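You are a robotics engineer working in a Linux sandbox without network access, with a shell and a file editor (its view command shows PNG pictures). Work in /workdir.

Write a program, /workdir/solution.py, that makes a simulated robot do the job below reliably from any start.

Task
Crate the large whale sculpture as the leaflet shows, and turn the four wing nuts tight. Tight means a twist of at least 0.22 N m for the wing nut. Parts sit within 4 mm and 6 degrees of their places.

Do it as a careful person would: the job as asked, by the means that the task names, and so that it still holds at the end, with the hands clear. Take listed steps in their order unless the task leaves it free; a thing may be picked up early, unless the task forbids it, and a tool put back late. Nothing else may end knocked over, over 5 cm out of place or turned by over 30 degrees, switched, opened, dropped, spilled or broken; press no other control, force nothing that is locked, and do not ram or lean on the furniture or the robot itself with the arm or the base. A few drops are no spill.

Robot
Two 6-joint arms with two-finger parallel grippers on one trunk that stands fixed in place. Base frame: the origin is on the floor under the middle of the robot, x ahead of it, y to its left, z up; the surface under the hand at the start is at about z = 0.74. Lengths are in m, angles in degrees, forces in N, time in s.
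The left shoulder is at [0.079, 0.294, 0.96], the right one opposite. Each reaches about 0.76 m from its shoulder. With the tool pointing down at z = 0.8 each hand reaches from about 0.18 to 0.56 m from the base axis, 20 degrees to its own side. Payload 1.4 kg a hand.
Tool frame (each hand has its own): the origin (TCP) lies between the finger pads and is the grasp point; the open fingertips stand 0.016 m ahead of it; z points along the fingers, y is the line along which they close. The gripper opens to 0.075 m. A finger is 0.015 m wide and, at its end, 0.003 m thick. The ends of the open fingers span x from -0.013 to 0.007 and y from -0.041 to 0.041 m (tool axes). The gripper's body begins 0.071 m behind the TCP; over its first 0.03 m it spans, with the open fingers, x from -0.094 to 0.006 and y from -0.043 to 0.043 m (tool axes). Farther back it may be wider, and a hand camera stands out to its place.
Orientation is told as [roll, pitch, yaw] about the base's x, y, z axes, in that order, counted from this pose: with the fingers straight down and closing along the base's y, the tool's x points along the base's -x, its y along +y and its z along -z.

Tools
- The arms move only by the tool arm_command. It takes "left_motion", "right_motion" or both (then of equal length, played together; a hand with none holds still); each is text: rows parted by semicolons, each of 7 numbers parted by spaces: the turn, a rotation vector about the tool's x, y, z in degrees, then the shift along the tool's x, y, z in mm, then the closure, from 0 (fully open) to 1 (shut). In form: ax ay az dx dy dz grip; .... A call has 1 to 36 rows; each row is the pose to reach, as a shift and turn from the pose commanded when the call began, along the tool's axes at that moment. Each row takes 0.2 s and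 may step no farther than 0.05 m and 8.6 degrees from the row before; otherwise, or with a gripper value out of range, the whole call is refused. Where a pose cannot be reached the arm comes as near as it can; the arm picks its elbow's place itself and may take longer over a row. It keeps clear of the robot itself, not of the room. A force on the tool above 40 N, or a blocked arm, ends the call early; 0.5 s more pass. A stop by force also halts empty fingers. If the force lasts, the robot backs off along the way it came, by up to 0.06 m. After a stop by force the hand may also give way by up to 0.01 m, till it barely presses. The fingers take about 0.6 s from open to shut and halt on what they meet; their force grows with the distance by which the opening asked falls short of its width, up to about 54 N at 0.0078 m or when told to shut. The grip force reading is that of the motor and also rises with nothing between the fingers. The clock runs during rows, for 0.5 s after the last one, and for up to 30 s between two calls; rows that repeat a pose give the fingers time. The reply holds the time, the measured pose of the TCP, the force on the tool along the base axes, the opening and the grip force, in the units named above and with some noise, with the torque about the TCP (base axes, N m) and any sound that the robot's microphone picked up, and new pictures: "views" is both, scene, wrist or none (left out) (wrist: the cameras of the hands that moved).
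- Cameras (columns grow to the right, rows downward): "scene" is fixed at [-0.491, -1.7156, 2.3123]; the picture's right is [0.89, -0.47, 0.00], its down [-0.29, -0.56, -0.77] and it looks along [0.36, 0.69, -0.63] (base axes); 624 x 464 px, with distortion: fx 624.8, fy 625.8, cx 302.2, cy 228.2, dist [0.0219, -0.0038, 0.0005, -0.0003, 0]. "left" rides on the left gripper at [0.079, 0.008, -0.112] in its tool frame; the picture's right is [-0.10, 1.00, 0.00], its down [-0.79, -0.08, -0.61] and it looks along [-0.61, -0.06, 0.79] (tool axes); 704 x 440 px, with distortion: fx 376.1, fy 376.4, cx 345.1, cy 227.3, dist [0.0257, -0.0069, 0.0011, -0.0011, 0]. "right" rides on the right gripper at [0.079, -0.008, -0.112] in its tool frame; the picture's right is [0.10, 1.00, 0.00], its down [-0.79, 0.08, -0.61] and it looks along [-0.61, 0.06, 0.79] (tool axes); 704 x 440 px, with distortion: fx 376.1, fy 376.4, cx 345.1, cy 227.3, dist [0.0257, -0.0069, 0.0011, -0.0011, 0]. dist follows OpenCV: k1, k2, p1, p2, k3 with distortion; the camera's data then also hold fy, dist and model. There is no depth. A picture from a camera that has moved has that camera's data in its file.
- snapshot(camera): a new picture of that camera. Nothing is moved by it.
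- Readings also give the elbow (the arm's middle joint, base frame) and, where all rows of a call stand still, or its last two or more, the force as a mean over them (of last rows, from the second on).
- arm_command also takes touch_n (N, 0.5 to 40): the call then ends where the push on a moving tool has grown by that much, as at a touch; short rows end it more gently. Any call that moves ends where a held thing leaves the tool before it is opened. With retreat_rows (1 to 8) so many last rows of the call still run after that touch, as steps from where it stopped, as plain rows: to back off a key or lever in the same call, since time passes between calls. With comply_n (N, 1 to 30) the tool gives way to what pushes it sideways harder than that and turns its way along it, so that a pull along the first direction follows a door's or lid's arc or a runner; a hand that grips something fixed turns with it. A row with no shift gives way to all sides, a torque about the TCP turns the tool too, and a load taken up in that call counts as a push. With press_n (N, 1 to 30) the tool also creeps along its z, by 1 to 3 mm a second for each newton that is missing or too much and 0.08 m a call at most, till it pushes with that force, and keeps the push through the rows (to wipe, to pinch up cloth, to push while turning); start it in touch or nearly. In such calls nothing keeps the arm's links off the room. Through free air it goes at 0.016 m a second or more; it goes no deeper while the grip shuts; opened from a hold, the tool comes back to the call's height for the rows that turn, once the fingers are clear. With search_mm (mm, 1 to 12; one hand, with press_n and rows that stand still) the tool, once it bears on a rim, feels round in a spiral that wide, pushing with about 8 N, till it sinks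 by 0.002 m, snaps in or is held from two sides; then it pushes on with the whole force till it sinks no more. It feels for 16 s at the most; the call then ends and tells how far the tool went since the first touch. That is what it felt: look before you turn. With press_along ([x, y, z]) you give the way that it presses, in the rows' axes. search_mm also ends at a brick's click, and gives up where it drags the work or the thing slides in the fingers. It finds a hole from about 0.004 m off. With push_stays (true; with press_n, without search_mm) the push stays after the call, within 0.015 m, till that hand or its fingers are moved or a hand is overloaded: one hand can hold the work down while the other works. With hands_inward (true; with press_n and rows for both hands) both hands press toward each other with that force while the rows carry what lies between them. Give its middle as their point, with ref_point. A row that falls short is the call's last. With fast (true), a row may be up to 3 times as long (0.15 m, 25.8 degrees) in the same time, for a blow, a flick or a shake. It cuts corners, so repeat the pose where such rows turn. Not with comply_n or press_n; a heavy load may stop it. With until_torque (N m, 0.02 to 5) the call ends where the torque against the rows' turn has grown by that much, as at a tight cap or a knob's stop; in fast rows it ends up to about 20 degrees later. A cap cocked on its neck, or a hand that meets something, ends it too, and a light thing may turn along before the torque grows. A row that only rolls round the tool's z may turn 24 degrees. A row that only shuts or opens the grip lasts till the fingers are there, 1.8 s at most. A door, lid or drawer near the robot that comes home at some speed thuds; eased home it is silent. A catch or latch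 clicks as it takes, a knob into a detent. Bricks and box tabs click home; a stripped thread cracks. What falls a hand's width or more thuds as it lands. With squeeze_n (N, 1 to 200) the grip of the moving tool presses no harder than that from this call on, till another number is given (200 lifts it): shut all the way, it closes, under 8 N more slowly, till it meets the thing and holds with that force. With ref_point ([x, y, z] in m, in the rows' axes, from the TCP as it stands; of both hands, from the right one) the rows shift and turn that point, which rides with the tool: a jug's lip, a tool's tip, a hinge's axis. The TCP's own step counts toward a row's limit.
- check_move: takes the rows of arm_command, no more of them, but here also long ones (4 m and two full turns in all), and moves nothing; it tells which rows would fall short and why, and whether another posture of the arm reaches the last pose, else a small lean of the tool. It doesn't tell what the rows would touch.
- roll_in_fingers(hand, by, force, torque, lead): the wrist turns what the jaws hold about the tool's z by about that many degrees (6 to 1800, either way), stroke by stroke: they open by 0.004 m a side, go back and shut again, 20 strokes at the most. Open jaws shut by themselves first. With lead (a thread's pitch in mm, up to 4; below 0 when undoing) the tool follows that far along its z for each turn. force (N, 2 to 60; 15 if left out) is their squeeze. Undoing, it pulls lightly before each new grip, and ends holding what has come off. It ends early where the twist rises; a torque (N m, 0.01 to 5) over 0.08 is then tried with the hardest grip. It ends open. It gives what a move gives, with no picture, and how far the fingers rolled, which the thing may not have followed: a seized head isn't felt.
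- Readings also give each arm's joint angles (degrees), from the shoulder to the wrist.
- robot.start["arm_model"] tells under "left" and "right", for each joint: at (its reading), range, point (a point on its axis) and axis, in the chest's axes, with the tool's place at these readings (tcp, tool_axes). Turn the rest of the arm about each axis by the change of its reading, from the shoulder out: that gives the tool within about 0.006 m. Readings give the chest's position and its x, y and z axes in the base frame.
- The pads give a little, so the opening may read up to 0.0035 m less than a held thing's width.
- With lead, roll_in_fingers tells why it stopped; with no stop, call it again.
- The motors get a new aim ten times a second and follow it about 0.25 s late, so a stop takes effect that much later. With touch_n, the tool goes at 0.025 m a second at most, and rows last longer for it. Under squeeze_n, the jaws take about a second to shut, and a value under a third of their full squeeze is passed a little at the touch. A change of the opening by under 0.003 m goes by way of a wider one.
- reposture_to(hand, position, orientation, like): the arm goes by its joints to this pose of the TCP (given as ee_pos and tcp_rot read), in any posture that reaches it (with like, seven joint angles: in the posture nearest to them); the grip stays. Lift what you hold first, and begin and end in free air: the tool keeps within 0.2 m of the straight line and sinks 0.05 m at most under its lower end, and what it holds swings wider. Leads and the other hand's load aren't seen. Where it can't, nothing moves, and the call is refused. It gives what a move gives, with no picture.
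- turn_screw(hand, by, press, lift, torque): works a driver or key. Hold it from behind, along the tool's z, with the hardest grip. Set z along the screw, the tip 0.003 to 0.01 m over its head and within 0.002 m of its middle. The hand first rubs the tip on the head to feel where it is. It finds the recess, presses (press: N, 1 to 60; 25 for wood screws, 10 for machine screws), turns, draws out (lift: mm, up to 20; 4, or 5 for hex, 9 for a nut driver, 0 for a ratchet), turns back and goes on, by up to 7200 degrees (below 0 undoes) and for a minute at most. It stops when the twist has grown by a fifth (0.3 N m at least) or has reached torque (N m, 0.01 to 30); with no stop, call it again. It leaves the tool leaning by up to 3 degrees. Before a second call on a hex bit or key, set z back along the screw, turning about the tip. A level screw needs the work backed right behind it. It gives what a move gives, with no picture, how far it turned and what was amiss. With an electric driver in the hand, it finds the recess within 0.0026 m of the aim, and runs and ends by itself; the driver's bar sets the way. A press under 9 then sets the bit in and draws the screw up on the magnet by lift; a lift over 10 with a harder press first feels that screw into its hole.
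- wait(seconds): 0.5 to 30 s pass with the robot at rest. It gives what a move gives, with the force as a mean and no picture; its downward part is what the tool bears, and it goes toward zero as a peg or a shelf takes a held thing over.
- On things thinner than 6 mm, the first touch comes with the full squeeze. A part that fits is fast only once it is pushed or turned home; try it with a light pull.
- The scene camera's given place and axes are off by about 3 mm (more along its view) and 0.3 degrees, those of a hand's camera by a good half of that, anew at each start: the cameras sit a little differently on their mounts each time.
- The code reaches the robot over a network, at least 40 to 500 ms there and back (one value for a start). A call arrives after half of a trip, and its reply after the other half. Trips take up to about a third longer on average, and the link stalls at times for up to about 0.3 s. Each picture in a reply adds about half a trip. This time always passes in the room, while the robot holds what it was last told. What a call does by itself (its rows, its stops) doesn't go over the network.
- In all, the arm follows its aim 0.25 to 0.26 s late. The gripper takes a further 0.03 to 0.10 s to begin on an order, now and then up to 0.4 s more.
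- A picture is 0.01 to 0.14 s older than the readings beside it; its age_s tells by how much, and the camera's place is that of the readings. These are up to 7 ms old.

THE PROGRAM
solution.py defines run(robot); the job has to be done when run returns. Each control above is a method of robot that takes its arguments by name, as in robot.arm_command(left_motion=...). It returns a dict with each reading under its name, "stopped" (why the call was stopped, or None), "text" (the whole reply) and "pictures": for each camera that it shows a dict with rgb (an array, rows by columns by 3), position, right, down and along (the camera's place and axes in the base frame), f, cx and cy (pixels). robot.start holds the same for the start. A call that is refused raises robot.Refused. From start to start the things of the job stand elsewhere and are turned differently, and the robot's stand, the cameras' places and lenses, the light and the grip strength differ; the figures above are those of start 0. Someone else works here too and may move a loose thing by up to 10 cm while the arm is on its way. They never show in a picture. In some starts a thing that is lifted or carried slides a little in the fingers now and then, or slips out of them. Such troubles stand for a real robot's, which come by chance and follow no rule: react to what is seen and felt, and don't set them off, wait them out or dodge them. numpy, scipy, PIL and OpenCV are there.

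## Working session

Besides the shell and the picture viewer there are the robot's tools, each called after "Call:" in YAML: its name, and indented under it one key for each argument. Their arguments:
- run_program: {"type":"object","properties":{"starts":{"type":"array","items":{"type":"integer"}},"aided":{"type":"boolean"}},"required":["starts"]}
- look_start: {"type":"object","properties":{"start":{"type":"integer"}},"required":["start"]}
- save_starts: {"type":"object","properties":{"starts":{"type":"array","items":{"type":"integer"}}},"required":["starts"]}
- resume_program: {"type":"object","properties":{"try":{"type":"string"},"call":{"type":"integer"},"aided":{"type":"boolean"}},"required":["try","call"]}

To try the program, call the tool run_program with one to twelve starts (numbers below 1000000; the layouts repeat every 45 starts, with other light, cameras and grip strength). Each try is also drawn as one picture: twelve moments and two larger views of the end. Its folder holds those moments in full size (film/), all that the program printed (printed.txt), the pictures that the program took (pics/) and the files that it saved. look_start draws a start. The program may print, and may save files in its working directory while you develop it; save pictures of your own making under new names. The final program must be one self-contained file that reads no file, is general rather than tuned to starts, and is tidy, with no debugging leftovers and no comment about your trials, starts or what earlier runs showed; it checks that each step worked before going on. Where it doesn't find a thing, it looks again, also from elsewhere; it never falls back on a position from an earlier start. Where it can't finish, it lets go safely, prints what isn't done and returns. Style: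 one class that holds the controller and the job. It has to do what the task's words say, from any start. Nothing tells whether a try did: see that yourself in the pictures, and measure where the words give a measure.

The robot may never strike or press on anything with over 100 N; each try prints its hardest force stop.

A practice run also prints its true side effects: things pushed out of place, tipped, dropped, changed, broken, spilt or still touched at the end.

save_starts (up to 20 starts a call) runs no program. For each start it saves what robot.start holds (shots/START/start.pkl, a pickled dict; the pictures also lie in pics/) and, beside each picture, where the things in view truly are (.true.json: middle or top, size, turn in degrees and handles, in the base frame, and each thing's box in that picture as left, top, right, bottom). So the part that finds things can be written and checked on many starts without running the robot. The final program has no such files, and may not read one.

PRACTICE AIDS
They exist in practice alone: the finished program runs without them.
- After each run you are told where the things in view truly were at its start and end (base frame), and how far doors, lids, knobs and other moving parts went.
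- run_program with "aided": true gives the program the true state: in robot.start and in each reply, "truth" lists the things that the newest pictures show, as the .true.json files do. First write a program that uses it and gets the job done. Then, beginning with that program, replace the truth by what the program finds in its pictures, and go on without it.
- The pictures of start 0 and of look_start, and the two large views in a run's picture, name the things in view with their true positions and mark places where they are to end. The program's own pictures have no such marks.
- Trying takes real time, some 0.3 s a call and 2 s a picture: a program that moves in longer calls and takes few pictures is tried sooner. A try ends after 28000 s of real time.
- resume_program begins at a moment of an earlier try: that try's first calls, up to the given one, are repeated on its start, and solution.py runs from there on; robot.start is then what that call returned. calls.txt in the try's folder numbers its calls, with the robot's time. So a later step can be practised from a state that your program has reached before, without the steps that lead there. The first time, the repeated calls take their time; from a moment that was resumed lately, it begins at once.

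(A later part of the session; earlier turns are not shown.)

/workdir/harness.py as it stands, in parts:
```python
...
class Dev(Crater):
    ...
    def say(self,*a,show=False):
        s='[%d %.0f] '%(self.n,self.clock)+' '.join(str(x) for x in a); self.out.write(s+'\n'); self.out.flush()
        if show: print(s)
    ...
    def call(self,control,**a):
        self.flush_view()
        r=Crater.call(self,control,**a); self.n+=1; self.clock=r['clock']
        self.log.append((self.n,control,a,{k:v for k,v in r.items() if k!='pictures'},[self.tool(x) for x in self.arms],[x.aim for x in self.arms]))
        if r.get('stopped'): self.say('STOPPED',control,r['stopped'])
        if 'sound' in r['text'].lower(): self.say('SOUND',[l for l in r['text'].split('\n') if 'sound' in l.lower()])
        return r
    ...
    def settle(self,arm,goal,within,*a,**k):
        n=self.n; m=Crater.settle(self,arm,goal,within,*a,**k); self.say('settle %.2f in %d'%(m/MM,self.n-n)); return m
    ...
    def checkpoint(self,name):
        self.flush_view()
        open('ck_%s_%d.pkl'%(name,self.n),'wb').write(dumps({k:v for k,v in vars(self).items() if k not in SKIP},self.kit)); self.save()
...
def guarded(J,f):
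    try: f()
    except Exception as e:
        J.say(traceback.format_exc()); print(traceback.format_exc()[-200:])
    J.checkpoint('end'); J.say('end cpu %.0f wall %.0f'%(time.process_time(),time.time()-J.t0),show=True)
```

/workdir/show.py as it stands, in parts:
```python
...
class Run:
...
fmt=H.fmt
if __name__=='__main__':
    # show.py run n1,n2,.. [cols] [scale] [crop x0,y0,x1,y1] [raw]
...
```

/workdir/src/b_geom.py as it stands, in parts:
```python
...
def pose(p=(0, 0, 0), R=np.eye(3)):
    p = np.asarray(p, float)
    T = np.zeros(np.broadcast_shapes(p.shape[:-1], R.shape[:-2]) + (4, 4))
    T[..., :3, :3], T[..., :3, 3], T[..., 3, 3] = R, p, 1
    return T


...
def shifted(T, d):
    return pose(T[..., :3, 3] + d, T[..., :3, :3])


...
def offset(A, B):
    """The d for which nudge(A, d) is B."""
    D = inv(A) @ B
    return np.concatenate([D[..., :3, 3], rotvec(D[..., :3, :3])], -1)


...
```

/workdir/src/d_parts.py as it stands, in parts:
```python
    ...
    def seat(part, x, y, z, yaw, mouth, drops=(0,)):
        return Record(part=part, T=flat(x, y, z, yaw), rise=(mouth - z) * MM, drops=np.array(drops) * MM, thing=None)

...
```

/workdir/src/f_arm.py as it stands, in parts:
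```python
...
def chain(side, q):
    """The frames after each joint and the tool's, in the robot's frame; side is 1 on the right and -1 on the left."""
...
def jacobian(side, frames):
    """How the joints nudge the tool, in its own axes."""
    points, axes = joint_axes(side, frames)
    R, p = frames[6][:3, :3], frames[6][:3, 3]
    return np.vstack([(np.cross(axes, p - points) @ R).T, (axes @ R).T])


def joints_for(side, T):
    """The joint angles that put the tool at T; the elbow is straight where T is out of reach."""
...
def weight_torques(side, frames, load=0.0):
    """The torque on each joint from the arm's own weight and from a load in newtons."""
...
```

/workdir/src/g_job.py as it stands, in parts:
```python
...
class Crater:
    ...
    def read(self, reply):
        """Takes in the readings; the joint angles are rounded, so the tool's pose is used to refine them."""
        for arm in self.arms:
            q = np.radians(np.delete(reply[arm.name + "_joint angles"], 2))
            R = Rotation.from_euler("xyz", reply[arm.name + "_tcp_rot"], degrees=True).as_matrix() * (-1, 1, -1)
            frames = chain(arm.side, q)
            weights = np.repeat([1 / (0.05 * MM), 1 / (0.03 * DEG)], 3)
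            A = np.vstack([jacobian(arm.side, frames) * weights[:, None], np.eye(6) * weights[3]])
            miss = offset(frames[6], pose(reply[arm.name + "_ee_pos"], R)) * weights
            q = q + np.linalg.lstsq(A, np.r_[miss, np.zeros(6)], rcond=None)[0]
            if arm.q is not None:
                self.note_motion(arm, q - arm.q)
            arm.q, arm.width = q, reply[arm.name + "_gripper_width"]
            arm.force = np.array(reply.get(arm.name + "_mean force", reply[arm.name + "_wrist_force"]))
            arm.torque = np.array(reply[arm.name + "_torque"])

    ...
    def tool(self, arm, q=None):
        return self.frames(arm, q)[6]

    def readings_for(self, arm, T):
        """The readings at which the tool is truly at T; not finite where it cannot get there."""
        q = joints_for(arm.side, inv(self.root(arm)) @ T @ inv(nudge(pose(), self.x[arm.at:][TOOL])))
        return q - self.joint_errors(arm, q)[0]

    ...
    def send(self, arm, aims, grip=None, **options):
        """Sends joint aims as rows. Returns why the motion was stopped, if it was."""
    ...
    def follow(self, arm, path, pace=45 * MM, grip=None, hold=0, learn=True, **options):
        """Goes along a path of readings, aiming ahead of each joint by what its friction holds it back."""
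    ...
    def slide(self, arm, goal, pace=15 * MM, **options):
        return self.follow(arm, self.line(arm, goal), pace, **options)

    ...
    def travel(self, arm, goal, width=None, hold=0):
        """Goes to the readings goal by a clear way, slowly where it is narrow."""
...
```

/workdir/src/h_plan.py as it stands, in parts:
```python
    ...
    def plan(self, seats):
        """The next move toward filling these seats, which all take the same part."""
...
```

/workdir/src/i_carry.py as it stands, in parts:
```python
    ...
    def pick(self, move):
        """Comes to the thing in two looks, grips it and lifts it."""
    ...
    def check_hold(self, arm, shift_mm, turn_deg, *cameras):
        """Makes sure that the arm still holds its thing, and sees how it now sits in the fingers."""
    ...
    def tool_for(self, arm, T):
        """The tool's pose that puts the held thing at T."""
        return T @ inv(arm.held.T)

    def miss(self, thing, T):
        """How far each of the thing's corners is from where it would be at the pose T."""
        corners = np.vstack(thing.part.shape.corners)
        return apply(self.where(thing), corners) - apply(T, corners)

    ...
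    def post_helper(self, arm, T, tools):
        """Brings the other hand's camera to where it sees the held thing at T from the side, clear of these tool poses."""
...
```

```bash
cd /workdir && cat > t_c.py <<'EOF'
from show import *
R=Run(sys.argv[1]); a,b=map(int,sys.argv[2].split('-'))
np.set_printoptions(precision=2,suppress=True,linewidth=220)
last={}
for n,control,args,o,tools,aims in R.log:
    for k,(name,side) in enumerate((('left',-1),('right',1))):
        if name+'_motion' in args:
            q=np.delete(o[name+'_joint angles'],2); aim=np.degrees(joints_for(side,aims[k]))
            if a<=n<=b and name in last:
                print(n,name[0],'rows',args[name+'_motion'].count(';')+1,'V' if 'views' in args else ' ','daim',aim-last[name][1],'dq',q-last[name][0],'lead',aim-q,'p',tools[k][:3,3]/MM,'F',o[name+'_wrist_force'])
            last[name]=(q,aim)
EOF
grep -n "entered\|settle\|MOVE" runs/012_start3/trace.txt | head -30; python t_c.py 012_start3 34-75
```

```text
31:[27 48] MOVE cradle (146.1 87.6 -25.2|0.1 -0.2 58.9) right tilt 18/18 skew 0 pinch [-17.   0.  22.] cost 0.9 seat (0.0 22.0 -4.8|0.0 0.0 0.0)
37:[32 66] settle 1.00 in 1
38:[35 69] settle 1.85 in 2
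50:[49 90] settle 0.23 in 4
55:[52 94] entered mean [3.59 0.44 0.27] z -0.1..0.7 xy max 3.9 F [-0.59 -0.45  3.97] w 15.1
60:[61 101] settle 0.41 in 5
65:[64 105] entered mean [ 1.19  0.35 -0.44] z -0.6..-0.3 xy max 1.4 F [-1.26 -0.48  2.95] w 15.1
70:[73 112] settle 0.75 in 5
75:[76 116] entered mean [ 0.85 -0.13 -0.72] z -1.0..-0.5 xy max 1.0 F [-0.77 -0.24  2.66] w 15.1
80:[85 123] settle 0.69 in 5
85:[88 126] entered mean [1.44 1.44 0.43] z 0.3..0.6 xy max 2.2 F [-0.2  -0.32  4.64] w 15.1
90:[97 134] settle 0.72 in 5
95:[100 138] entered mean [ 0.16 -0.34 -1.42] z -2.0..-0.8 xy max 0.7 F [-0.61 -0.53  3.57] w 15.1
100:[109 145] settle 0.27 in 5
105:[112 149] entered mean [4.15 0.13 0.16] z -0.4..0.7 xy max 4.5 F [-0.6  -0.37  3.64] w 15.1
110:[121 156] settle 0.77 in 5
115:[124 160] entered mean [2.55 3.01 0.52] z 0.1..0.9 xy max 4.3 F [-0.56 -0.07  5.09] w 15.1
120:[133 167] settle 1.25 in 5
125:[136 170] entered mean [ 0.72 -0.64  0.58] z 0.3..0.8 xy max 1.1 F [-0.7  -0.64  6.01] w 15.1
130:[145 178] settle 1.28 in 5
135:[148 181] entered mean [1.14 1.26 0.37] z 0.3..0.4 xy max 1.8 F [-1.4  -1.07  4.98] w 15.1
34 r rows 1   daim [ 1.13  6.46 -3.28 -2.89  0.68  0.83] dq [-0.3  0.2 -1.2  0.9 -0.5  0. ] lead [ 0.35  0.61  0.92 -1.27  0.4   0.15] p [135.11  68.88   0.17] F [-5.5, -1.9, 0.7]
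35 r rows 1   daim [-0.44 -1.13 -0.38  0.51 -0.57 -0.07] dq [ 0.2 -0.3  1.4 -1.5  0.1  0. ] lead [-0.29 -0.22 -0.86  0.74 -0.27  0.08] p [134.74  69.78  -3.45] F [2.5, 0.7, -0.8]
36 r rows 1   daim [ 0.48 -0.11  0.85 -0.7   0.55  0.08] dq [ 0.1  0.1 -0.1  0.   0.2  0. ] lead [ 0.08 -0.43  0.09  0.03  0.09  0.16] p [134.83  69.81  -3.51] F [1.0, -0.1, 0.5]
37 r rows 2   daim [ 0. -0.  0. -0.  0. -0.] dq [-0.1 -0.6 -1.5  3.  -0.1 -0.1] lead [ 0.18  0.17  1.59 -2.97  0.19  0.26] p [131.97  68.21   6.68] F [4.7, 1.5, -1.1]
38 r rows 1 V daim [-0.01 -1.46 -1.91  3.17 -0.   -0.03] dq [ 0.  -0.2  0.   0.   0.   0.1] lead [ 0.18 -1.08 -0.31  0.2   0.18  0.13] p [132.34  68.91   8.13] F [1.3, 0.1, -1.6]
39 l rows 26   daim [0. 0. 0. 0. 0. 0.] dq [  25.4   18.5   -4.2  -48.5  -47.8 -125.6] lead [-25.17 -18.07   3.93  48.59  48.13 125.8 ] p [ 15.03 171.77 122.79] F [-1.9, 0.5, 0.5]
40 r rows 14   daim [0. 0. 0. 0. 0. 0.] dq [  4.2 -39.6  65.4 -28.6  19.   60.2] lead [ -4.02  38.52 -65.71  28.8  -18.82 -60.07] p [-21.24  24.74  37.94] F [0.5, -0.8, 1.5]
41 r rows 1 V daim [  4.1  -37.97  66.32 -29.26  19.12  60.23] dq [0.  0.  0.1 0.  0.  0. ] lead [ 0.07  0.54  0.51 -0.46  0.3   0.15] p [-21.29  24.62  37.93] F [0.0, 0.1, 1.4]
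42 l rows 1 V daim [  25.46   18.79   -4.04  -49.33  -48.73 -125.73] dq [0. 0. 0. 0. 0. 0.] lead [ 0.29  0.72 -0.11 -0.74 -0.6   0.08] p [ 15.03 171.58 122.8 ] F [-0.4, 0.2, -0.8]
43 r rows 4   daim [0. 0. 0. 0. 0. 0.] dq [-0.5  1.6  1.  -2.5  0.  -0.2] lead [ 0.57 -1.06 -0.49  2.04  0.3   0.35] p [-20.45  21.66  26.45] F [-0.1, -0.6, 0.6]
44 r rows 1 V daim [-0.58  1.67  0.7  -2.3   0.09 -0.68] dq [0. 0. 0. 0. 0. 0.] lead [-0.    0.61  0.21 -0.25  0.39 -0.33] p [-20.54  21.57  26.45] F [0.3, 0.2, 0.7]
45 l rows 1 V daim [0. 0. 0. 0. 0. 0.] dq [0.  0.1 0.  0.  0.  0. ] lead [ 0.29  0.62 -0.11 -0.74 -0.6   0.08] p [  6.4  171.01 123.47] F [-0.6, 0.8, -0.6]
46 r rows 1   daim [0. 0. 0. 0. 0. 0.] dq [ 0.2  0.6 -0.2 -0.1  0.2 -0.3] lead [-0.2   0.01  0.41 -0.15  0.19 -0.03] p [-21.24  21.7   22.41] F [-1.5, -0.8, 1.1]
47 r rows 1   daim [ 0.31  0.32 -0.56 -0.32 -0.05 -0.33] dq [-0.3 -0.2  0.4 -0.5 -0.3 -0.3] lead [ 0.41  0.53 -0.55  0.03  0.45 -0.06] p [-20.6   21.26  22.67] F [2.6, 1.5, -1.6]
48 r rows 1   daim [-0.45 -1.14  0.6  -0.02 -0.56 -0.03] dq [ 0.2  0.1 -0.2  0.4  0.2  0. ] lead [-0.24 -0.72  0.25 -0.39 -0.32 -0.09] p [-21.57  21.39  22.64] F [-1.8, -0.4, -0.1]
49 r rows 1   daim [ 0.46  1.13 -0.7   0.6   0.54  0.61] dq [ 0.1  0.  -0.3  0.2 -0.1  0.3] lead [ 0.12  0.41 -0.15  0.    0.32  0.22] p [-20.84  22.11  23.04] F [-1.3, -0.6, 0.1]
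50 r rows 5   daim [-0.06 -0.16 -0.06 -0.09 -0.08  0.14] dq [-0.1  0.3  0.3 -1.4  0.1  0. ] lead [ 0.16 -0.05 -0.52  1.32  0.14  0.36] p [-17.8   23.01  21.1 ] F [-1.0, 0.7, 4.4]
51 r rows 1 V daim [-0.01  1.28  1.09 -1.98  0.01 -0.06] dq [0. 0. 0. 0. 0. 0.] lead [ 0.14  1.23  0.58 -0.66  0.15  0.3 ] p [-17.71  23.01  21.11] F [-0.7, -0.7, 3.8]
52 l rows 1 V daim [0. 0. 0. 0. 0. 0.] dq [ 0.1  0.  -0.1  0.   0.   0. ] lead [ 0.19  0.62 -0.01 -0.74 -0.6   0.08] p [  6.46 170.73 123.76] F [-1.2, 0.2, 0.3]
53 r rows 1   daim [0. 0. 0. 0. 0. 0.] dq [ 0.1 -0.1 -0.3  1.1  0.1  0. ] lead [ 0.04  1.33  0.88 -1.76  0.05  0.3 ] p [-19.77  21.5   22.14] F [-0.1, -1.2, -2.4]
54 r rows 1   daim [-0.04 -2.45 -1.14  1.53 -0.04 -0.06] dq [ 0.3 -0.4 -0.1  0.3 -0.3  0. ] lead [-0.3  -0.72 -0.17 -0.53  0.31  0.25] p [-19.91  23.56  25.28] F [0.6, -0.2, -0.2]
55 r rows 1 V daim [ 0.35 -0.15  0.68  0.5  -0.4  -0.42] dq [ 0.  -0.1  0.   0.   0.   0. ] lead [ 0.05 -0.77  0.52 -0.03 -0.08 -0.17] p [-19.84  23.55  25.33] F [0.6, -0.2, -0.9]
56 l rows 1 V daim [0. 0. 0. 0. 0. 0.] dq [0. 0. 0. 0. 0. 0.] lead [ 0.19  0.62 -0.01 -0.74 -0.6   0.08] p [  6.38 170.65 123.8 ] F [-1.8, 0.6, 1.4]
57 r rows 1   daim [0. 0. 0. 0. 0. 0.] dq [-0.3  0.1  0.5 -0.4  0.  -0.1] lead [ 0.35 -0.87  0.02  0.37 -0.08 -0.07] p [-21.25  22.17  23.3 ] F [-0.2, -0.7, 0.7]
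58 r rows 1   daim [-0.57  1.18  0.25 -0.74  0.04 -0.07] dq [-0.3  0.  -0.1  0.   0.  -0.2] lead [ 0.08  0.32  0.37 -0.38 -0.04  0.06] p [-20.29  21.14  23.25] F [-2.3, -0.5, 0.7]
59 r rows 1   daim [-0.1   0.01 -0.61  0.09  0.04  0.09] dq [ 0.3  0.1 -0.2  0.   0.   0.2] lead [-0.31  0.22 -0.04 -0.29  0.   -0.06] p [-19.61  22.65  23.87] F [-0.1, 0.2, 0.4]
60 r rows 1   daim [ 0.45 -0.16  0.09  0.34  0.04  0.47] dq [-0.1  0.   0.4  0.1 -0.1 -0.1] lead [ 0.23  0.06 -0.36 -0.04  0.15  0.52] p [-21.79  21.36  22.6 ] F [-0.2, 0.8, -0.4]
61 r rows 1   daim [-0.07 -0.11  0.57 -0.    0.01 -0.06] dq [ 0.1  0.  -0.2  0.   0.3  0.5] lead [ 0.07 -0.05  0.41 -0.05 -0.14 -0.04] p [-20.72  22.25  23.29] F [-2.7, -1.3, 0.0]
62 r rows 5   daim [-0.02 -0.08 -0.63 -0.43  0.28  0.07] dq [ 0.   0.4  0.2 -1.1 -0.2 -0.3] lead [ 0.04 -0.53 -0.41  0.62  0.34  0.33] p [-19.68  22.7   20.47] F [-0.2, 0.0, 3.4]
63 r rows 1 V daim [-0.05  1.47  1.07 -1.57 -0.54 -0.64] dq [0.  0.  0.1 0.  0.  0. ] lead [-0.01  0.94  0.56 -0.94 -0.21 -0.32] p [-19.71  22.59  20.47] F [-1.2, 0.1, 2.4]
64 l rows 1 V daim [0. 0. 0. 0. 0. 0.] dq [ 0.   0.   0.  -0.1  0.   0. ] lead [ 0.19  0.62 -0.01 -0.64 -0.6   0.08] p [  6.38 170.44 123.7 ] F [-1.3, -0.6, 0.0]
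65 r rows 1   daim [0. 0. 0. 0. 0. 0.] dq [ 0.  -0.7  0.   0.3  0.  -0.1] lead [-0.01  1.64  0.56 -1.24 -0.21 -0.22] p [-19.08  22.72  23.81] F [1.1, 0.2, -2.6]
66 r rows 1   daim [-0.03 -2.46 -1.07  1.9   0.06  0.16] dq [-0.4  0.1 -0.4  1.3  0.  -0.1] lead [ 0.36 -0.93 -0.11 -0.64 -0.15  0.04] p [-21.11  19.92  24.31] F [-0.3, 0.0, 0.3]
67 r rows 1 V daim [-0.32  1.18 -0.11  0.78  0.06 -0.23] dq [0. 0. 0. 0. 0. 0.] lead [ 0.04  0.26 -0.22  0.15 -0.09 -0.19] p [-21.1   19.89  24.3 ] F [-1.6, -0.4, 0.2]
68 l rows 1 V daim [0. 0. 0. 0. 0. 0.] dq [0. 0. 0. 0. 0. 0.] lead [ 0.19  0.62 -0.01 -0.64 -0.6   0.08] p [  6.3  170.35 123.58] F [-1.6, 0.8, 0.1]
69 r rows 1   daim [0. 0. 0. 0. 0. 0.] dq [ 0.3  0.   0.3 -0.9 -0.3 -0.1] lead [-0.26  0.26 -0.52  1.05  0.21 -0.09] p [-20.59  22.14  23.82] F [1.3, -0.1, 0.6]
70 r rows 1   daim [ 0.38 -0.22  1.17 -1.47 -0.28 -0.17] dq [-0.2 -0.1  0.4 -0.4  0.5  0. ] lead [ 0.32  0.13  0.25 -0.03 -0.56 -0.25] p [-20.41  20.09  22.89] F [2.0, 2.0, -1.0]
71 r rows 1   daim [-0.44 -0.13  0.21 -0.38  0.54 -0.  ] dq [ 0.2  0.   0.1 -0.2 -0.5 -0.1] lead [-0.32  0.    0.36 -0.21  0.48 -0.16] p [-21.38  22.    22.24] F [0.9, 0.5, -0.5]
72 r rows 1   daim [ 0.45 -0.05 -0.11 -0.02 -0.61 -0.  ] dq [-0.3  0.1  0.   0.3  0.1  0.1] lead [ 0.43 -0.15  0.24 -0.53 -0.24 -0.26] p [-21.53  20.55  22.16] F [-1.5, -1.0, -0.6]
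73 r rows 1   daim [-0.45 -0.07 -0.49  0.51  0.54  0.5 ] dq [ 0.3  0.  -0.2 -0.1  0.1  0. ] lead [-0.32 -0.22 -0.05  0.08  0.2   0.24] p [-20.72  21.98  22.82] F [-2.4, -0.6, -0.1]
74 r rows 5   daim [ 0.43 -0.07 -0.   -0.46  0.01 -0.07] dq [ 0.   0.3  0.4 -1.   0.   0. ] lead [ 0.12 -0.58 -0.46  0.63  0.21  0.17] p [-19.86  22.21  20.02] F [-0.6, -0.5, 2.3]
75 r rows 1 V daim [-0.08  1.59  1.07 -1.58  0.   -0.01] dq [0. 0. 0. 0. 0. 0.] lead [ 0.03  1.01  0.62 -0.95  0.21  0.16] p [-19.95  22.22  20.01] F [-1.1, -0.4, 3.1]
```

```bash
cd /workdir && cat > t_c.py <<'EOF'
from show import *
import matplotlib; matplotlib.use('Agg')
EOF
python t_c.py 2>&1 | tail -1; cat > t_c.py <<'EOF'
from show import *
np.set_printoptions(precision=2,suppress=True,linewidth=220)
def data(run):
    R=Run(run); D=[]
    qs={}
    for i,(n,control,args,o,tools,aims) in enumerate(R.log[:-1]):
        for k,(name,side) in enumerate((('left',-1),('right',1))):
            q=np.radians(np.delete(o[name+'_joint angles'],2))
            Rr=Rotation.from_euler("xyz", o[name + "_tcp_rot"], degrees=True).as_matrix() * (-1, 1, -1)
            fr=chain(side,q); w=np.repeat([1 / (0.05 * MM), 1 / (0.03 * DEG)], 3)
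            A=np.vstack([jacobian(side,fr)*w[:,None],np.eye(6)*w[3]]); miss=offset(fr[6],pose(o[name+'_ee_pos'],Rr))*w
            q=q+np.linalg.lstsq(A,np.r_[miss,np.zeros(6)],rcond=None)[0]
            if name+'_motion' in args and name in qs:
                a0=joints_for(side,aims[k]); a1=joints_for(side,R.log[i+1][5][k])
                D.append(Record(n=n,name=name,side=side,rows=args[name+'_motion'].count(';')+1,view='views' in args,q0=qs[name]/DEG,q1=q/DEG,a0=a0/DEG,a1=a1/DEG,F=np.array(o[name+'_wrist_force']),args=args,tool=tools[k],tq=weight_torques(side,fr),o=o))
            qs[name]=q
    return D
if __name__=='__main__':
    D=data(sys.argv[1]); a,b=map(int,sys.argv[2].split('-'))
    for d in D:
        if a<=d.n<=b and not d.view: print(d.n,d.name[0],'%2d'%d.rows,'pull',d.a1-d.q0,'dq',d.q1-d.q0,'lead',d.a1-d.q1,'p',d.tool[:3,3]/MM,'F',d.F)
EOF
python t_c.py 012_start3 28-100
```

```text
ModuleNotFoundError: No module named 'matplotlib'
28 r 12 pull [ 29.06  78.3  -60.81 -10.78 -11.43 -38.42] dq [ 28.92  76.93 -59.32 -11.01 -11.08 -37.84] lead [ 0.15  1.37 -1.49  0.23 -0.34 -0.58] p [117.24  47.31 121.88] F [-4.9 -1.4 -0.4]
30 r 11 pull [  1.21   7.9    6.33 -14.35   0.39   0.54] dq [  1.16   7.36   5.51 -14.     0.01   0.43] lead [ 0.05  0.54  0.82 -0.36  0.38  0.1 ] p [132.44  64.    36.66] F [ 1.5 -0.6  0.6]
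32 r  1 pull [-0.62 -0.4   1.89 -0.81 -0.6   0.53] dq [-0.33 -0.05  0.89 -0.23 -0.34  0.32] lead [-0.29 -0.35  1.   -0.58 -0.27  0.22] p [129.54  61.27  33.49] F [ 1.2  0.6 -0.1]
33 r  5 pull [ 0.83  6.11 -2.28 -3.47  0.41  1.04] dq [ 0.79  5.31 -2.05 -3.15  0.47  0.92] lead [ 0.04  0.8  -0.23 -0.32 -0.06  0.13] p [133.54  68.82  -3.14] F [-5.7 -3.1  0.7]
34 r  1 pull [-0.4  -0.32 -0.61  0.19 -0.63  0.06] dq [-0.3   0.2  -1.15  0.95 -0.5  -0.05] lead [-0.09 -0.53  0.54 -0.77 -0.13  0.11] p [135.11  68.88   0.17] F [-5.5 -1.9  0.7]
35 r  1 pull [ 0.38 -0.64  1.39 -1.47  0.42  0.19] dq [ 0.2  -0.3   1.4  -1.52  0.11  0.04] lead [ 0.18 -0.34 -0.01  0.05  0.31  0.14] p [134.74  69.78  -3.45] F [ 2.5  0.7 -0.8]
36 r  1 pull [ 0.18 -0.34 -0.01  0.05  0.31  0.14] dq [ 0.09  0.04 -0.08  0.04  0.21 -0.  ] lead [ 0.09 -0.38  0.07  0.01  0.1   0.15] p [134.83  69.81  -3.51] F [ 1.  -0.1  0.5]
37 r  2 pull [ 0.08 -1.84 -1.84  3.18  0.09  0.12] dq [-0.11 -0.56 -1.5   3.02 -0.08 -0.09] lead [ 0.19 -1.28 -0.33  0.17  0.18  0.21] p [131.97  68.21   6.68] F [ 4.7  1.5 -1.1]
39 l 26 pull [  25.62   19.06   -4.1   -49.28  -48.43 -125.57] dq [  25.32   18.33   -3.97  -48.53  -47.82 -125.66] lead [ 0.3   0.73 -0.13 -0.75 -0.61  0.08] p [ 15.03 171.77 122.79] F [-1.9  0.5  0.5]
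40 r 14 pull [  4.25 -39.1   66.11 -29.12  19.28  60.35] dq [  4.23 -39.64  65.54 -28.67  18.96  60.2 ] lead [ 0.03  0.54  0.57 -0.45  0.32  0.15] p [-21.24  24.74  37.94] F [ 0.5 -0.8  1.5]
43 r  4 pull [-0.54  2.21  1.24 -2.74  0.43 -0.53] dq [-0.54  1.56  1.02 -2.47  0.01 -0.21] lead [ 0.01  0.65  0.22 -0.27  0.42 -0.31] p [-20.45  21.66  26.45] F [-0.1 -0.6  0.6]
46 r  1 pull [ 0.32  0.96 -0.35 -0.59  0.37 -0.65] dq [ 0.21  0.65 -0.18 -0.11  0.24 -0.26] lead [ 0.11  0.31 -0.18 -0.47  0.13 -0.38] p [-21.24  21.7   22.41] F [-1.5 -0.8  1.1]
47 r  1 pull [-0.34 -0.83  0.43 -0.49 -0.43 -0.41] dq [-0.32 -0.22  0.35 -0.52 -0.32 -0.33] lead [-0.01 -0.61  0.08  0.03 -0.11 -0.08] p [-20.6   21.26  22.67] F [ 2.6  1.5 -1.6]
48 r  1 pull [ 0.45  0.52 -0.63  0.62  0.43  0.53] dq [ 0.27  0.08 -0.19  0.45  0.16  0.01] lead [ 0.17  0.44 -0.44  0.17  0.27  0.52] p [-21.57  21.39  22.64] F [-1.8 -0.4 -0.1]
49 r  1 pull [ 0.11  0.28 -0.5   0.09  0.19  0.66] dq [ 0.01  0.08 -0.28  0.15 -0.02  0.34] lead [ 0.11  0.19 -0.23 -0.07  0.21  0.31] p [-20.84  22.11  23.04] F [-1.3 -0.6  0.1]
50 r  5 pull [ 0.09  1.47  0.87 -2.04  0.22  0.26] dq [-0.05  0.28  0.29 -1.41  0.07 -0.02] lead [ 0.14  1.19  0.58 -0.64  0.15  0.28] p [-17.8   23.01  21.1 ] F [-1.   0.7  4.4]
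53 r  1 pull [ 0.11 -1.26 -0.57  0.95  0.1   0.23] dq [ 0.14 -0.1  -0.31  1.16  0.09  0.02] lead [-0.03 -1.16 -0.27 -0.21  0.01  0.22] p [-19.77  21.5   22.14] F [-0.1 -1.2 -2.4]
54 r  1 pull [ 0.32 -1.3   0.42  0.29 -0.39 -0.2 ] dq [ 0.27 -0.51 -0.12  0.31 -0.28 -0.04] lead [ 0.05 -0.8   0.53 -0.02 -0.1  -0.17] p [-19.91  23.56  25.28] F [ 0.6 -0.2 -0.2]
57 r  1 pull [-0.53  0.41  0.76 -0.75 -0.06 -0.23] dq [-0.27  0.07  0.51 -0.38 -0.02 -0.12] lead [-0.25  0.33  0.25 -0.38 -0.04 -0.11] p [-21.25  22.17  23.3 ] F [-0.2 -0.7  0.7]
58 r  1 pull [-0.35  0.34 -0.36 -0.29  0.   -0.03] dq [-0.34  0.07 -0.1  -0.02 -0.01 -0.17] lead [-0.01  0.27 -0.27 -0.27  0.02  0.14] p [-20.29  21.14  23.25] F [-2.3 -0.5  0.7]
59 r  1 pull [ 0.44  0.11 -0.18  0.07  0.06  0.61] dq [ 0.27  0.02 -0.21  0.01  0.03  0.17] lead [0.16 0.09 0.03 0.06 0.03 0.45] p [-19.61  22.65  23.87] F [-0.1  0.2  0.4]
60 r  1 pull [ 0.09 -0.02  0.6   0.06  0.04  0.38] dq [-0.1   0.    0.33  0.1  -0.08 -0.07] lead [ 0.19 -0.03  0.27 -0.04  0.12  0.45] p [-21.79  21.36  22.6 ] F [-0.2  0.8 -0.4]
61 r  1 pull [ 0.17 -0.11 -0.36 -0.47  0.4   0.52] dq [ 0.16 -0.01 -0.18 -0.01  0.22  0.51] lead [ 0.01 -0.1  -0.18 -0.46  0.18  0.01] p [-20.72  22.25  23.29] F [-2.7 -1.3  0. ]
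62 r  5 pull [-0.04  1.36  0.89 -2.03 -0.37 -0.63] dq [-0.08  0.41  0.28 -1.02 -0.17 -0.31] lead [ 0.04  0.95  0.61 -1.   -0.2  -0.32] p [-19.68  22.7   20.47] F [-0.2  0.   3.4]
65 r  1 pull [ 0.01 -1.5  -0.51  0.94 -0.14 -0.16] dq [ 0.03 -0.62 -0.01  0.24  0.02 -0.1 ] lead [-0.02 -0.88 -0.5   0.7  -0.16 -0.06] p [-19.08  22.72  23.81] F [ 1.1  0.2 -2.6]
66 r  1 pull [-0.34  0.3  -0.6   1.48 -0.1  -0.29] dq [-0.36  0.03 -0.39  1.33 -0.03 -0.12] lead [ 0.02  0.27 -0.22  0.15 -0.07 -0.17] p [-21.11  19.92  24.31] F [-0.3  0.   0.3]
69 r  1 pull [ 0.4   0.05  0.95 -1.33 -0.35 -0.38] dq [ 0.24 -0.01  0.31 -0.87 -0.25 -0.11] lead [ 0.16  0.06  0.64 -0.46 -0.1  -0.27] p [-20.59  22.14  23.82] F [ 1.3 -0.1  0.6]
70 r  1 pull [-0.27 -0.07  0.85 -0.84  0.44 -0.27] dq [-0.17 -0.05  0.39 -0.44  0.49  0.01] lead [-0.1  -0.02  0.45 -0.4  -0.05 -0.28] p [-20.41  20.09  22.89] F [ 2.  2. -1.]
71 r  1 pull [ 0.35 -0.07  0.34 -0.42 -0.66 -0.28] dq [ 0.24  0.04  0.12 -0.23 -0.52 -0.14] lead [ 0.12 -0.11  0.22 -0.19 -0.14 -0.15] p [-21.38  22.    22.24] F [ 0.9  0.5 -0.5]
72 r  1 pull [-0.33 -0.18 -0.28  0.32  0.4   0.35] dq [-0.28  0.03 -0.06  0.29  0.11  0.08] lead [-0.05 -0.21 -0.22  0.03  0.3   0.28] p [-21.53  20.55  22.16] F [-1.5 -1.  -0.6]
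73 r  1 pull [ 0.38 -0.27 -0.22 -0.43  0.3   0.2 ] dq [ 0.29 -0.   -0.17 -0.06  0.05  0.03] lead [ 0.09 -0.27 -0.05 -0.36  0.25  0.17] p [-20.72  21.98  22.82] F [-2.4 -0.6 -0.1]
74 r  5 pull [ 0.01  1.32  1.02 -1.94  0.25  0.16] dq [-0.01  0.35  0.36 -1.04  0.02 -0.03] lead [ 0.02  0.97  0.66 -0.89  0.24  0.19] p [-19.86  22.21  20.02] F [-0.6 -0.5  2.3]
77 r  1 pull [ 0.01 -1.57 -0.4   1.09  0.17  0.13] dq [ 0.06 -0.55 -0.14  1.33  0.04  0.01] lead [-0.05 -1.02 -0.26 -0.23  0.13  0.12] p [-22.71  20.76  22.95] F [-0.8 -0.9 -2.2]
78 r  1 pull [-0.    0.47 -0.85  0.31 -0.33  0.4 ] dq [ 0.01  0.09 -0.51  0.23 -0.08  0.34] lead [-0.01  0.37 -0.34  0.07 -0.25  0.06] p [-20.93  22.18  24.17] F [-2.8 -1.3  1.1]
81 r  1 pull [ 0.27  0.53 -0.5   0.12 -0.29 -0.54] dq [ 0.02  0.06 -0.   -0.03 -0.43 -0.43] lead [ 0.25  0.47 -0.5   0.15  0.14 -0.11] p [-21.31  22.87  23.83] F [-0.1 -0.9 -0.1]
82 r  1 pull [ 0.18  0.49 -0.65  0.19  0.8   0.47] dq [-0.01  0.26 -0.58  0.31  0.63  0.29] lead [ 0.19  0.23 -0.07 -0.12  0.17  0.18] p [-18.74  22.48  24.52] F [-0.3  0.2 -0.2]
83 r  1 pull [ 0.16  0.26  0.65 -0.63 -0.37 -0.35] dq [-0.05 -0.03  0.42 -0.51 -0.42 -0.37] lead [ 0.21  0.3   0.23 -0.12  0.05  0.01] p [-19.72  22.62  23.43] F [1.3 0.4 0.8]
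84 r  1 pull [ 0.3   0.3  -0.39  0.4   0.61  0.63] dq [ 0.18  0.04 -0.16  0.69  0.21  0.41] lead [ 0.12  0.26 -0.24 -0.3   0.4   0.22] p [-21.33  22.25  23.43] F [-1.5 -1.8 -0.6]
85 r  1 pull [ 0.05  0.26  0.37 -0.84  0.34 -0.33] dq [-0.11  0.02  0.08 -0.53  0.07 -0.23] lead [ 0.17  0.25  0.29 -0.31  0.27 -0.11] p [-19.84  22.17  23.31] F [-1.5 -0.2  1.2]
86 r  5 pull [ 0.22  1.35  0.76 -1.87  0.22  0.  ] dq [ 0.11  0.34  0.03 -0.41  0.05 -0.04] lead [ 0.11  1.01  0.73 -1.46  0.17  0.05] p [-19.46  22.58  21.44] F [-0.4 -1.1  5. ]
89 r  1 pull [ 0.06 -1.41 -0.5   0.75  0.16  0.06] dq [-0.09 -0.55  0.01  0.79 -0.04 -0.03] lead [ 0.14 -0.86 -0.51 -0.04  0.2   0.09] p [-20.76  22.25  24.25] F [ 0.  -0.1 -2.3]
90 r  1 pull [-0.35 -1.08  0.58 -0.58 -0.14  0.52] dq [-0.36 -0.47  0.23 -0.22 -0.16  0.19] lead [ 0.   -0.61  0.35 -0.37  0.02  0.33] p [-19.78  21.89  26.42] F [-1.2 -0.6  0.3]
93 r  1 pull [ 0.37  0.68  0.69 -0.94  0.13 -0.26] dq [ 0.21  0.    0.37 -0.51  0.03 -0.11] lead [ 0.17  0.68  0.33 -0.43  0.1  -0.15] p [-20.81  22.33  25.26] F [ 0.4 -0.1  0.7]
94 r  1 pull [ 0.08  0.76  0.35 -0.48  0.14 -0.07] dq [-0.01  0.03  0.17 -0.2  -0.02 -0.  ] lead [ 0.1   0.73  0.18 -0.28  0.16 -0.06] p [-21.17  22.1   24.52] F [0.3 0.5 0.8]
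95 r  1 pull [ 0.05  0.77 -0.47  0.21  0.2  -0.  ] dq [-0.17  0.12 -0.02  0.02 -0.02 -0.08] lead [ 0.22  0.65 -0.45  0.19  0.22  0.08] p [-21.22  21.42  23.87] F [-1.3  0.5 -1.1]
96 r  1 pull [ 0.37  0.66 -0.45  0.19  0.5   0.43] dq [ 0.14  0.09 -0.05  0.02  0.03  0.07] lead [ 0.24  0.57 -0.4   0.17  0.47  0.36] p [-21.35  21.84  23.57] F [-1.3 -0.5  0.5]
97 r  1 pull [ 0.18  0.58 -0.4   0.17  0.39  0.29] dq [-0.01  0.01 -0.01 -0.01  0.   -0.  ] lead [ 0.19  0.57 -0.39  0.18  0.39  0.29] p [-21.26  21.84  23.58] F [-1.5 -1.2  0.8]
98 r  5 pull [ 0.19  1.69  0.67 -1.84  0.41  0.32] dq [ 0.12  0.55  0.54 -1.3   0.05  0.05] lead [ 0.07  1.14  0.13 -0.54  0.37  0.28] p [-21.27  22.14  19.01] F [-0.8 -1.2  3. ]
```

```bash
cd /workdir && grep -n "entered\|MOVE\|bottom\|left mean\|down mean\|STOP\|SOUND" runs/012_start8/trace.txt | cut -c1-190; cat runs/012_start3/calls.txt | sed -n 26,30p | cut -c1-200; tail -3 runs/012_start3/printed.txt | cut -c1-300
```

```text
32:[27 60] MOVE cradle (121.4 -155.9 -25.4|0.0 -0.0 77.5) right tilt 0/0 skew 0 pinch [-17.   0.  22.] cost 0.8 seat (0.0 22.0 -4.8|0.0 0.0 0.0)
57:[51 116] entered mean [-0.07 -0.23 -4.31] z -4.4..-4.2 xy max 0.4 F [0.86 1.29 2.94] w 15.2
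58:[52 118] bottom mean [-0.36  0.2   0.29] z 0.2..0.4 xy max 0.5 F [0.4 0.9 2.6] w 15.2
63:[56 124] left mean [-0.19 -0.28  0.26] z 0.2..0.3 xy max 0.5 F [ 0.12  0.01 -1.14] w 23.3
65:[56 124] MOVE cradle (152.1 42.2 -25.8|0.1 0.1 167.7) left tilt 30/30 skew 0 pinch [-17.   0.  22.] cost 1.0 seat (0.0 -64.0 -4.8|0.0 0.0 180.0)
88:[81 166] entered mean [ 2.21 -0.25  1.18] z 0.3..2.1 xy max 2.8 F [-1.18  0.36  3.55] w 15.4
98:[93 180] entered mean [-0.06 -0.35 -4.22] z -4.3..-4.2 xy max 0.5 F [-1.1   2.06  1.79] w 15.4
99:[94 182] bottom mean [1.15 0.43 0.31] z 0.3..0.4 xy max 1.3 F [-0.7  0.6  2.8] w 15.4
104:[98 188] left mean [-0.04 -0.34  0.32] z 0.1..0.5 xy max 1.1 F [ 1.63 -1.86 -0.76] w 23.6
106:[98 188] MOVE whale (192.5 356.5 -26.4|-0.0 0.0 -159.2) left tilt 36/36 skew 0 pinch [24.  0. 23.] cost 3.3 spot (150.0 405.0 -25.7|0.0 0.0 -90.0)
114:[111 212] down mean [1.08 0.23 0.98] z 0.3..1.3 xy max 1.4 F [-1.1 -0.9  1.4] w 42.4
117:[114 217] MOVE whale (150.6 404.4 -25.6|0.1 -0.1 -91.2) left tilt 6/6 skew 0 pinch [24.  0. 23.] cost 0.0 seat (0.0 0.0 15.0|0.0 0.0 -90.0)
137:[133 257] bottom mean [ 1.37 -0.36  2.79] z 2.7..2.9 xy max 1.5 F [ 2.3 -2.6  2.2] w 42.1
142:[137 262] left mean [ 0.29 -0.81  0.55] z -7.6..5.9 xy max 2.7 F [-0.15  0.05 -0.7 ] w 51.4
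144:[137 262] MOVE post (25.4 -188.9 -26.0|-0.0 -0.2 -114.4) right tilt 42/42 skew 0 pinch [ 0.   0.  47.5] cost 0.3 seat (-63.0 118.0 -4.8|0.0 0.0 -90.0)
168:[162 305] entered mean [-0.58 -0.64 -7.41] z -7.6..-7.1 xy max 1.4 F [ 0.29 -0.67  0.39] w 27.0
169:[163 310] bottom mean [-0.34  0.63 -0.24] z -0.3..-0.2 xy max 1.0 F [-0.1 -0.1  1.6] w 27.0
174:[167 316] left mean [0.56 0.51 1.73] z 1.5..1.9 xy max 2.4 F [ 1.15  1.5  -0.79] w 36.3
176:[167 316] MOVE post (170.2 -328.4 -26.2|-0.1 -0.0 -77.5) right tilt 18/18 skew 0 pinch [ 0.   0.  47.5] cost 0.1 seat (63.0 -118.0 -4.8|0.0 0.0 90.0)
197:[194 361] entered mean [ 0.39  0.57 -5.31] z -5.3..-5.3 xy max 0.8 F [-0.12 -0.16  0.58] w 27.2
198:[195 366] bottom mean [ 1.48  3.55 11.42] z 10.7..12.1 xy max 5.9 F [-0.8 -2.   4.3] w 27.1
202:[199 372] left mean [0.74 0.83 0.34] z 0.3..0.4 xy max 1.6 F [-0.21  0.23 -1.08] w 35.9
204:[199 372] MOVE post (-68.6 -224.1 -26.1|0.0 -0.3 93.3) right tilt 24/24 skew 0 pinch [ 0.   0.  47.5] cost 0.1 seat (-63.0 -118.0 -4.8|0.0 0.0 0.0)
233:[225 415] entered mean [-0.13  0.22 -6.39] z -6.6..-6.3 xy max 0.7 F [ 0.32 -0.08  0.68] w 27.7
234:[226 421] bottom mean [0.43 0.33 1.5 ] z 1.3..1.7 xy max 1.0 F [-0.1 -1.9  5.5] w 27.7
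241:[230 427] left mean [ 0.1  -0.2   0.39] z 0.3..0.5 xy max 0.9 F [ 0.89  0.59 -0.78] w 35.3
243:[230 427] MOVE post (202.0 -132.2 -26.3|0.0 0.1 56.0) right tilt 42/42 skew 0 pinch [ 0.   0.  47.5] cost 0.3 seat (63.0 118.0 -4.8|0.0 0.0 180.0)
269:[255 471] entered mean [-0.34  0.4  -9.64] z -9.8..-9.5 xy max 0.7 F [0.74 0.5  0.34] w 27.4
270:[256 477] bottom mean [0.68 1.07 2.43] z 2.4..2.5 xy max 1.4 F [0.  0.2 0.9] w 27.4
277:[260 483] left mean [ 0.34  0.04 -0.41] z -0.5..-0.4 xy max 0.8 F [ 1.84  2.01 -0.67] w 35.5
26 47.2 s arm_command
27 48.0 s arm_command
28 60.3 s arm_command
29 61.1 s arm_command
30 64.2 s arm_command
RuntimeError: the cradle does not go into its place

[149 182] end cpu 20 wall 258
```

```bash
cd /workdir && python show.py 012_start3 31,38,44,45,51,52 3 0.7 && python t_c.py 012_start8 140-167 | cut -c1-230
```

```text
140 r  5 pull [  5.74  11.97   8.02 -22.4    1.6    5.89] dq [  6.08  11.35   7.65 -22.46   1.58   6.58] lead [-0.33  0.63  0.37  0.07  0.02 -0.69] p [  13.08 -214.03   50.45] F [-0.6 -1.4  0.8]
142 r  5 pull [ 3.53  6.71 -0.44 -8.35  1.36  3.56] dq [ 3.48  6.06  0.14 -8.47  1.09  3.77] lead [ 0.05  0.65 -0.59  0.12  0.27 -0.21] p [  21.4  -194.     22.85] F [-2.2 -1.2  0.6]
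143 r  1 pull [ 0.19  0.72 -0.94  0.63  0.44 -0.07] dq [-0.02  0.11 -0.34  0.29 -0.02 -0.03] lead [ 0.22  0.61 -0.6   0.34  0.46 -0.04] p [  22.41 -194.06   23.18] F [-2.8 -0.2  0.1]
144 r  1 pull [ 0.38  0.61 -0.71  0.26  0.65  0.14] dq [ 0.29  0.28 -0.17 -0.08  0.11  0.15] lead [ 0.09  0.32 -0.53  0.35  0.54 -0.01] p [  22.42 -192.48   22.07] F [-0.9 -0.7  1. ]
145 r  1 pull [ 0.09  0.32 -0.53  0.35  0.54 -0.01] dq [ 0.12 -0.01 -0.03 -0.    0.22 -0.02] lead [-0.03  0.33 -0.51  0.35  0.32  0.01] p [  22.59 -192.33   21.96] F [-1.2 -0.4  2.3]
146 r  2 pull [-0.03 -4.08 -1.69  5.04  0.32 -0.13] dq [-0.17 -3.56 -0.62  4.39 -0.1  -0.1 ] lead [ 0.14 -0.53 -1.07  0.65  0.42 -0.03] p [  20.02 -192.86   40.21] F [-0.4  0.7 -1.2]
148 l 15 pull [ 18.98 -80.64  66.39  -5.02  37.32  97.33] dq [ 18.84 -79.85  65.63  -4.71  37.06  96.89] lead [ 0.13 -0.79  0.75 -0.31  0.26  0.44] p [-190.78  129.36  258.34] F [ 1.2 -2.1  1.8]
149 r 16 pull [ 46.45   3.18 -36.56  20.41  10.5   23.78] dq [ 45.96   2.83 -37.64  21.78  10.15  23.24] lead [ 0.49  0.35  1.07 -1.37  0.35  0.54] p [-59.47 111.66 176.64] F [0.9 0.3 0.6]
152 r  4 pull [ 1.05  0.97  3.24 -4.05  0.71  1.31] dq [ 0.86  0.4   2.78 -3.43  0.59  1.07] lead [ 0.2   0.57  0.46 -0.63  0.12  0.24] p [-63.92 113.94 161.81] F [ 0.1 -0.3  0.4]
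155 r  1 pull [-0.77 -1.14  2.   -2.28 -1.6  -0.58] dq [-0.59 -0.36  2.02 -2.29 -0.87 -0.49] lead [-0.17 -0.77 -0.02  0.01 -0.72 -0.09] p [-63.63 113.02 156.67] F [ 0.6  2.1 -0.8]
156 r  1 pull [-0.44 -0.88 -0.92  0.91 -1.13 -0.01] dq [-0.39 -0.06 -0.1   0.32 -0.78 -0.01] lead [-0.05 -0.83 -0.83  0.59 -0.36 -0.  ] p [-63.2  111.94 157.8 ] F [ 0.   1.1 -2.2]
157 r  1 pull [ 0.48 -0.83 -1.35  1.24  0.24  0.06] dq [ 0.36  0.05 -0.69  0.87  0.36  0.17] lead [ 0.12 -0.88 -0.66  0.37 -0.12 -0.11] p [-63.93 112.39 159.42] F [-1.4 -0.9 -1.4]
158 r  1 pull [-0.3  -0.88 -0.72 -0.06 -0.64 -0.31] dq [-0.32 -0.01 -0.79  0.41 -0.51 -0.25] lead [ 0.03 -0.86  0.07 -0.47 -0.13 -0.07] p [-62.34 113.94 163.97] F [-3.5 -0.9 -2.4]
159 r  1 pull [ 0.46 -0.86  0.96 -0.82  0.53  0.46] dq [ 0.29  0.02  0.36 -0.52  0.29  0.37] lead [ 0.17 -0.88  0.6  -0.31  0.23  0.09] p [-63.04 114.32 162.43] F [0.4 0.3 1. ]
160 r  6 pull [ 0.12  0.78  2.41 -2.51  0.3  -0.47] dq [ 0.02  0.72  1.13 -1.13  0.02 -0.38] lead [ 0.1   0.06  1.29 -1.37  0.28 -0.09] p [-63.83 113.21 152.42] F [0.3 0.1 1.2]
163 r 21 pull [  0.54  11.28  11.28 -21.79   1.21   0.25] dq [  0.46  10.75  10.53 -21.03   0.71   0.18] lead [ 0.08  0.53  0.75 -0.77  0.5   0.07] p [-63.39 113.9   43.3 ] F [-0.1 -0.1  1.6]
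164 r  1 pull [ 0.08  0.53  0.75 -0.77  0.5   0.07] dq [ 0.14  0.01  0.1  -0.19  0.54  0.24] lead [-0.06  0.52  0.65 -0.57 -0.04 -0.17] p [-63.16 113.81  42.61] F [0.8 0.2 0. ]
165 r  5 pull [-2.39 -6.94  3.59  4.2  -1.55 -2.29] dq [-2.07 -5.89  3.08  3.68 -1.03 -2.1 ] lead [-0.32 -1.05  0.51  0.52 -0.52 -0.19] p [-64.24  92.94  66.28] F [ 2.3  2.2 -0.9]
```

View /workdir/tmp/a.png

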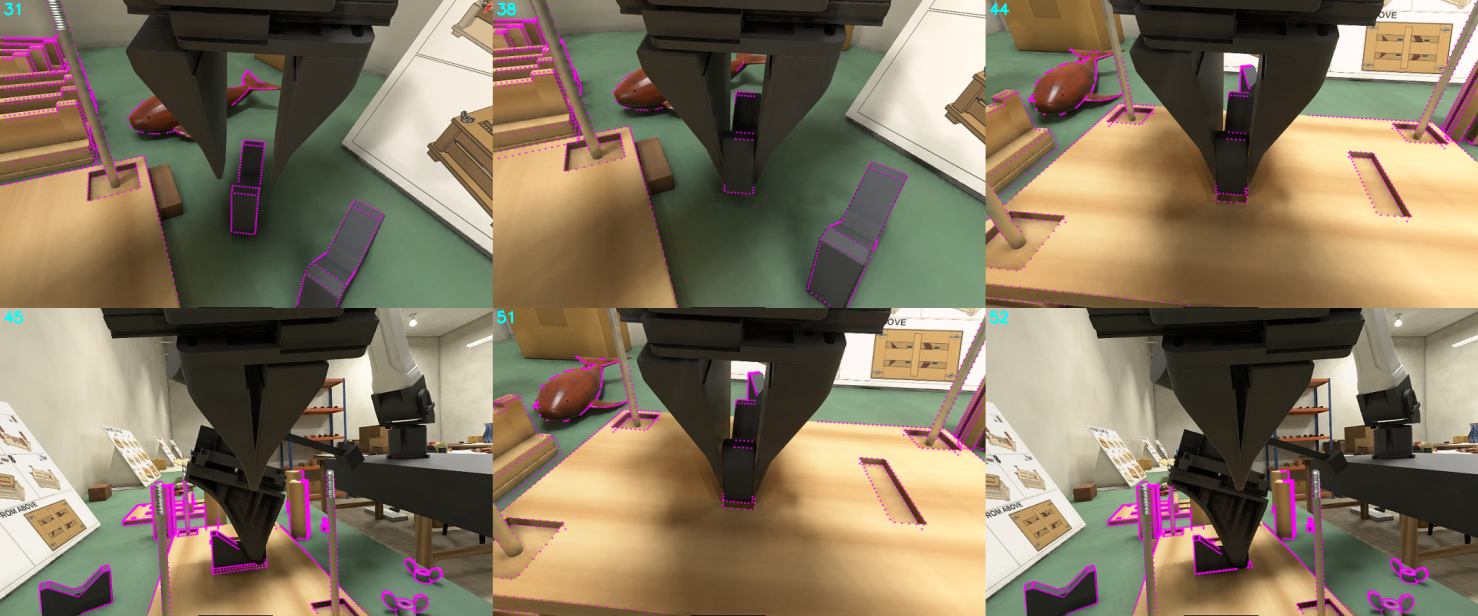

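```bash
cd /workdir && cat > solution.py <<'EOF'
import sys
sys.path.insert(0,'/workdir')
from harness import *
def run(robot):
    J=Dev(robot,resume='/workdir/runs/012_start3/ck_survey_27.pkl')
    def job():
        m=J.plan(J.steps['cradles']); J.pick(m); arm,seat,target,thing=m.arm,m.seat,m.target,m.thing
        way=inv(seat.T)@target; mouth=shifted(target,EZ*seat.rise)
        hover,low=J.tool_for(arm,shifted(mouth,EZ*12*MM)),J.tool_for(arm,target)
        cams=J.post_helper(arm,mouth,np.array([low,low@pose(EZ*-STANDOFF),hover]))
        J.travel(arm,J.readings_for(arm,hover)); J.check_hold(arm,1.5,3,*cams); J.check_hold(arm,0.2,0.2,*cams)
        J.checkpoint('hover')
        rng=np.random.default_rng(0)
        for mode in ('plain','d1','d2','d3'):
            E=[]
            for k in range(10):
                goal=shifted(hover,rng.uniform(-3,3,3)*MM); q=J.readings_for(arm,goal)
                if mode=='plain': J.follow(arm,q,6*MM)
                else:
                    if mode=='d1': A=np.linspace(3,0.5,14)*(-1.)**np.arange(14)
                    if mode=='d2': A=np.repeat(np.linspace(2.2,0.4,10)*(-1.)**np.arange(10),2)
                    if mode=='d3': A=np.linspace(4,0.5,30)*(-1.)**np.arange(30)
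                    J.send(arm,[q+arm.sag+FRICTION*a*np.array([1,1,-1,1,1,1]) for a in A]+[q+arm.sag])
                    arm.sag=arm.sag+0.6*(q-arm.q)
                E.append(np.r_[(J.tool(arm)[:3,3]-goal[:3,3])/MM,(arm.q-q)/DEG]); J.say(mode,E[-1])
            print(mode,np.sqrt(np.mean(np.square(E[2:]),0)))
        for k,(dx,dy) in enumerate([(0,0),(2,0),(0,2),(-2,-2),(3,-1),(-1,3)]):
            J.slide(arm,J.tool_for(arm,shifted(mouth,np.array([dx,dy,5])*MM)),6*MM); J.check_hold(arm,0.5,1,*cams)
            J.settle(arm,J.tool_for(arm,shifted(mouth,np.array([dx,dy,1.5])*MM)),0.6*MM,tries=2)
            b=J.miss(thing,mouth).mean(0)/MM; t=J.clock
            r=J.call('arm_command',press_n=8,search_mm=5,press_along=list(-J.tool(arm)[2,:3]),**{arm.name+'_motion':'0 0 0 0 0 0 1;0 0 0 0 0 0 1'})
            arm.aim=chain(arm.side,arm.q+arm.sag)[6]
            J.say(r['text']); t=J.clock-t
            J.check_hold(arm,0.5,1,*cams); print(b,'->',J.miss(thing,mouth).mean(0)/MM,'%.1fs'%t,r['stopped'])
            q=arm.q; J.slide(arm,shifted(J.tool(arm),EZ*10*MM),6*MM); J.say('up',J.miss(thing,mouth).mean(0)/MM,arm.force)
    guarded(J,job)
EOF
```

```text
(no output)
```

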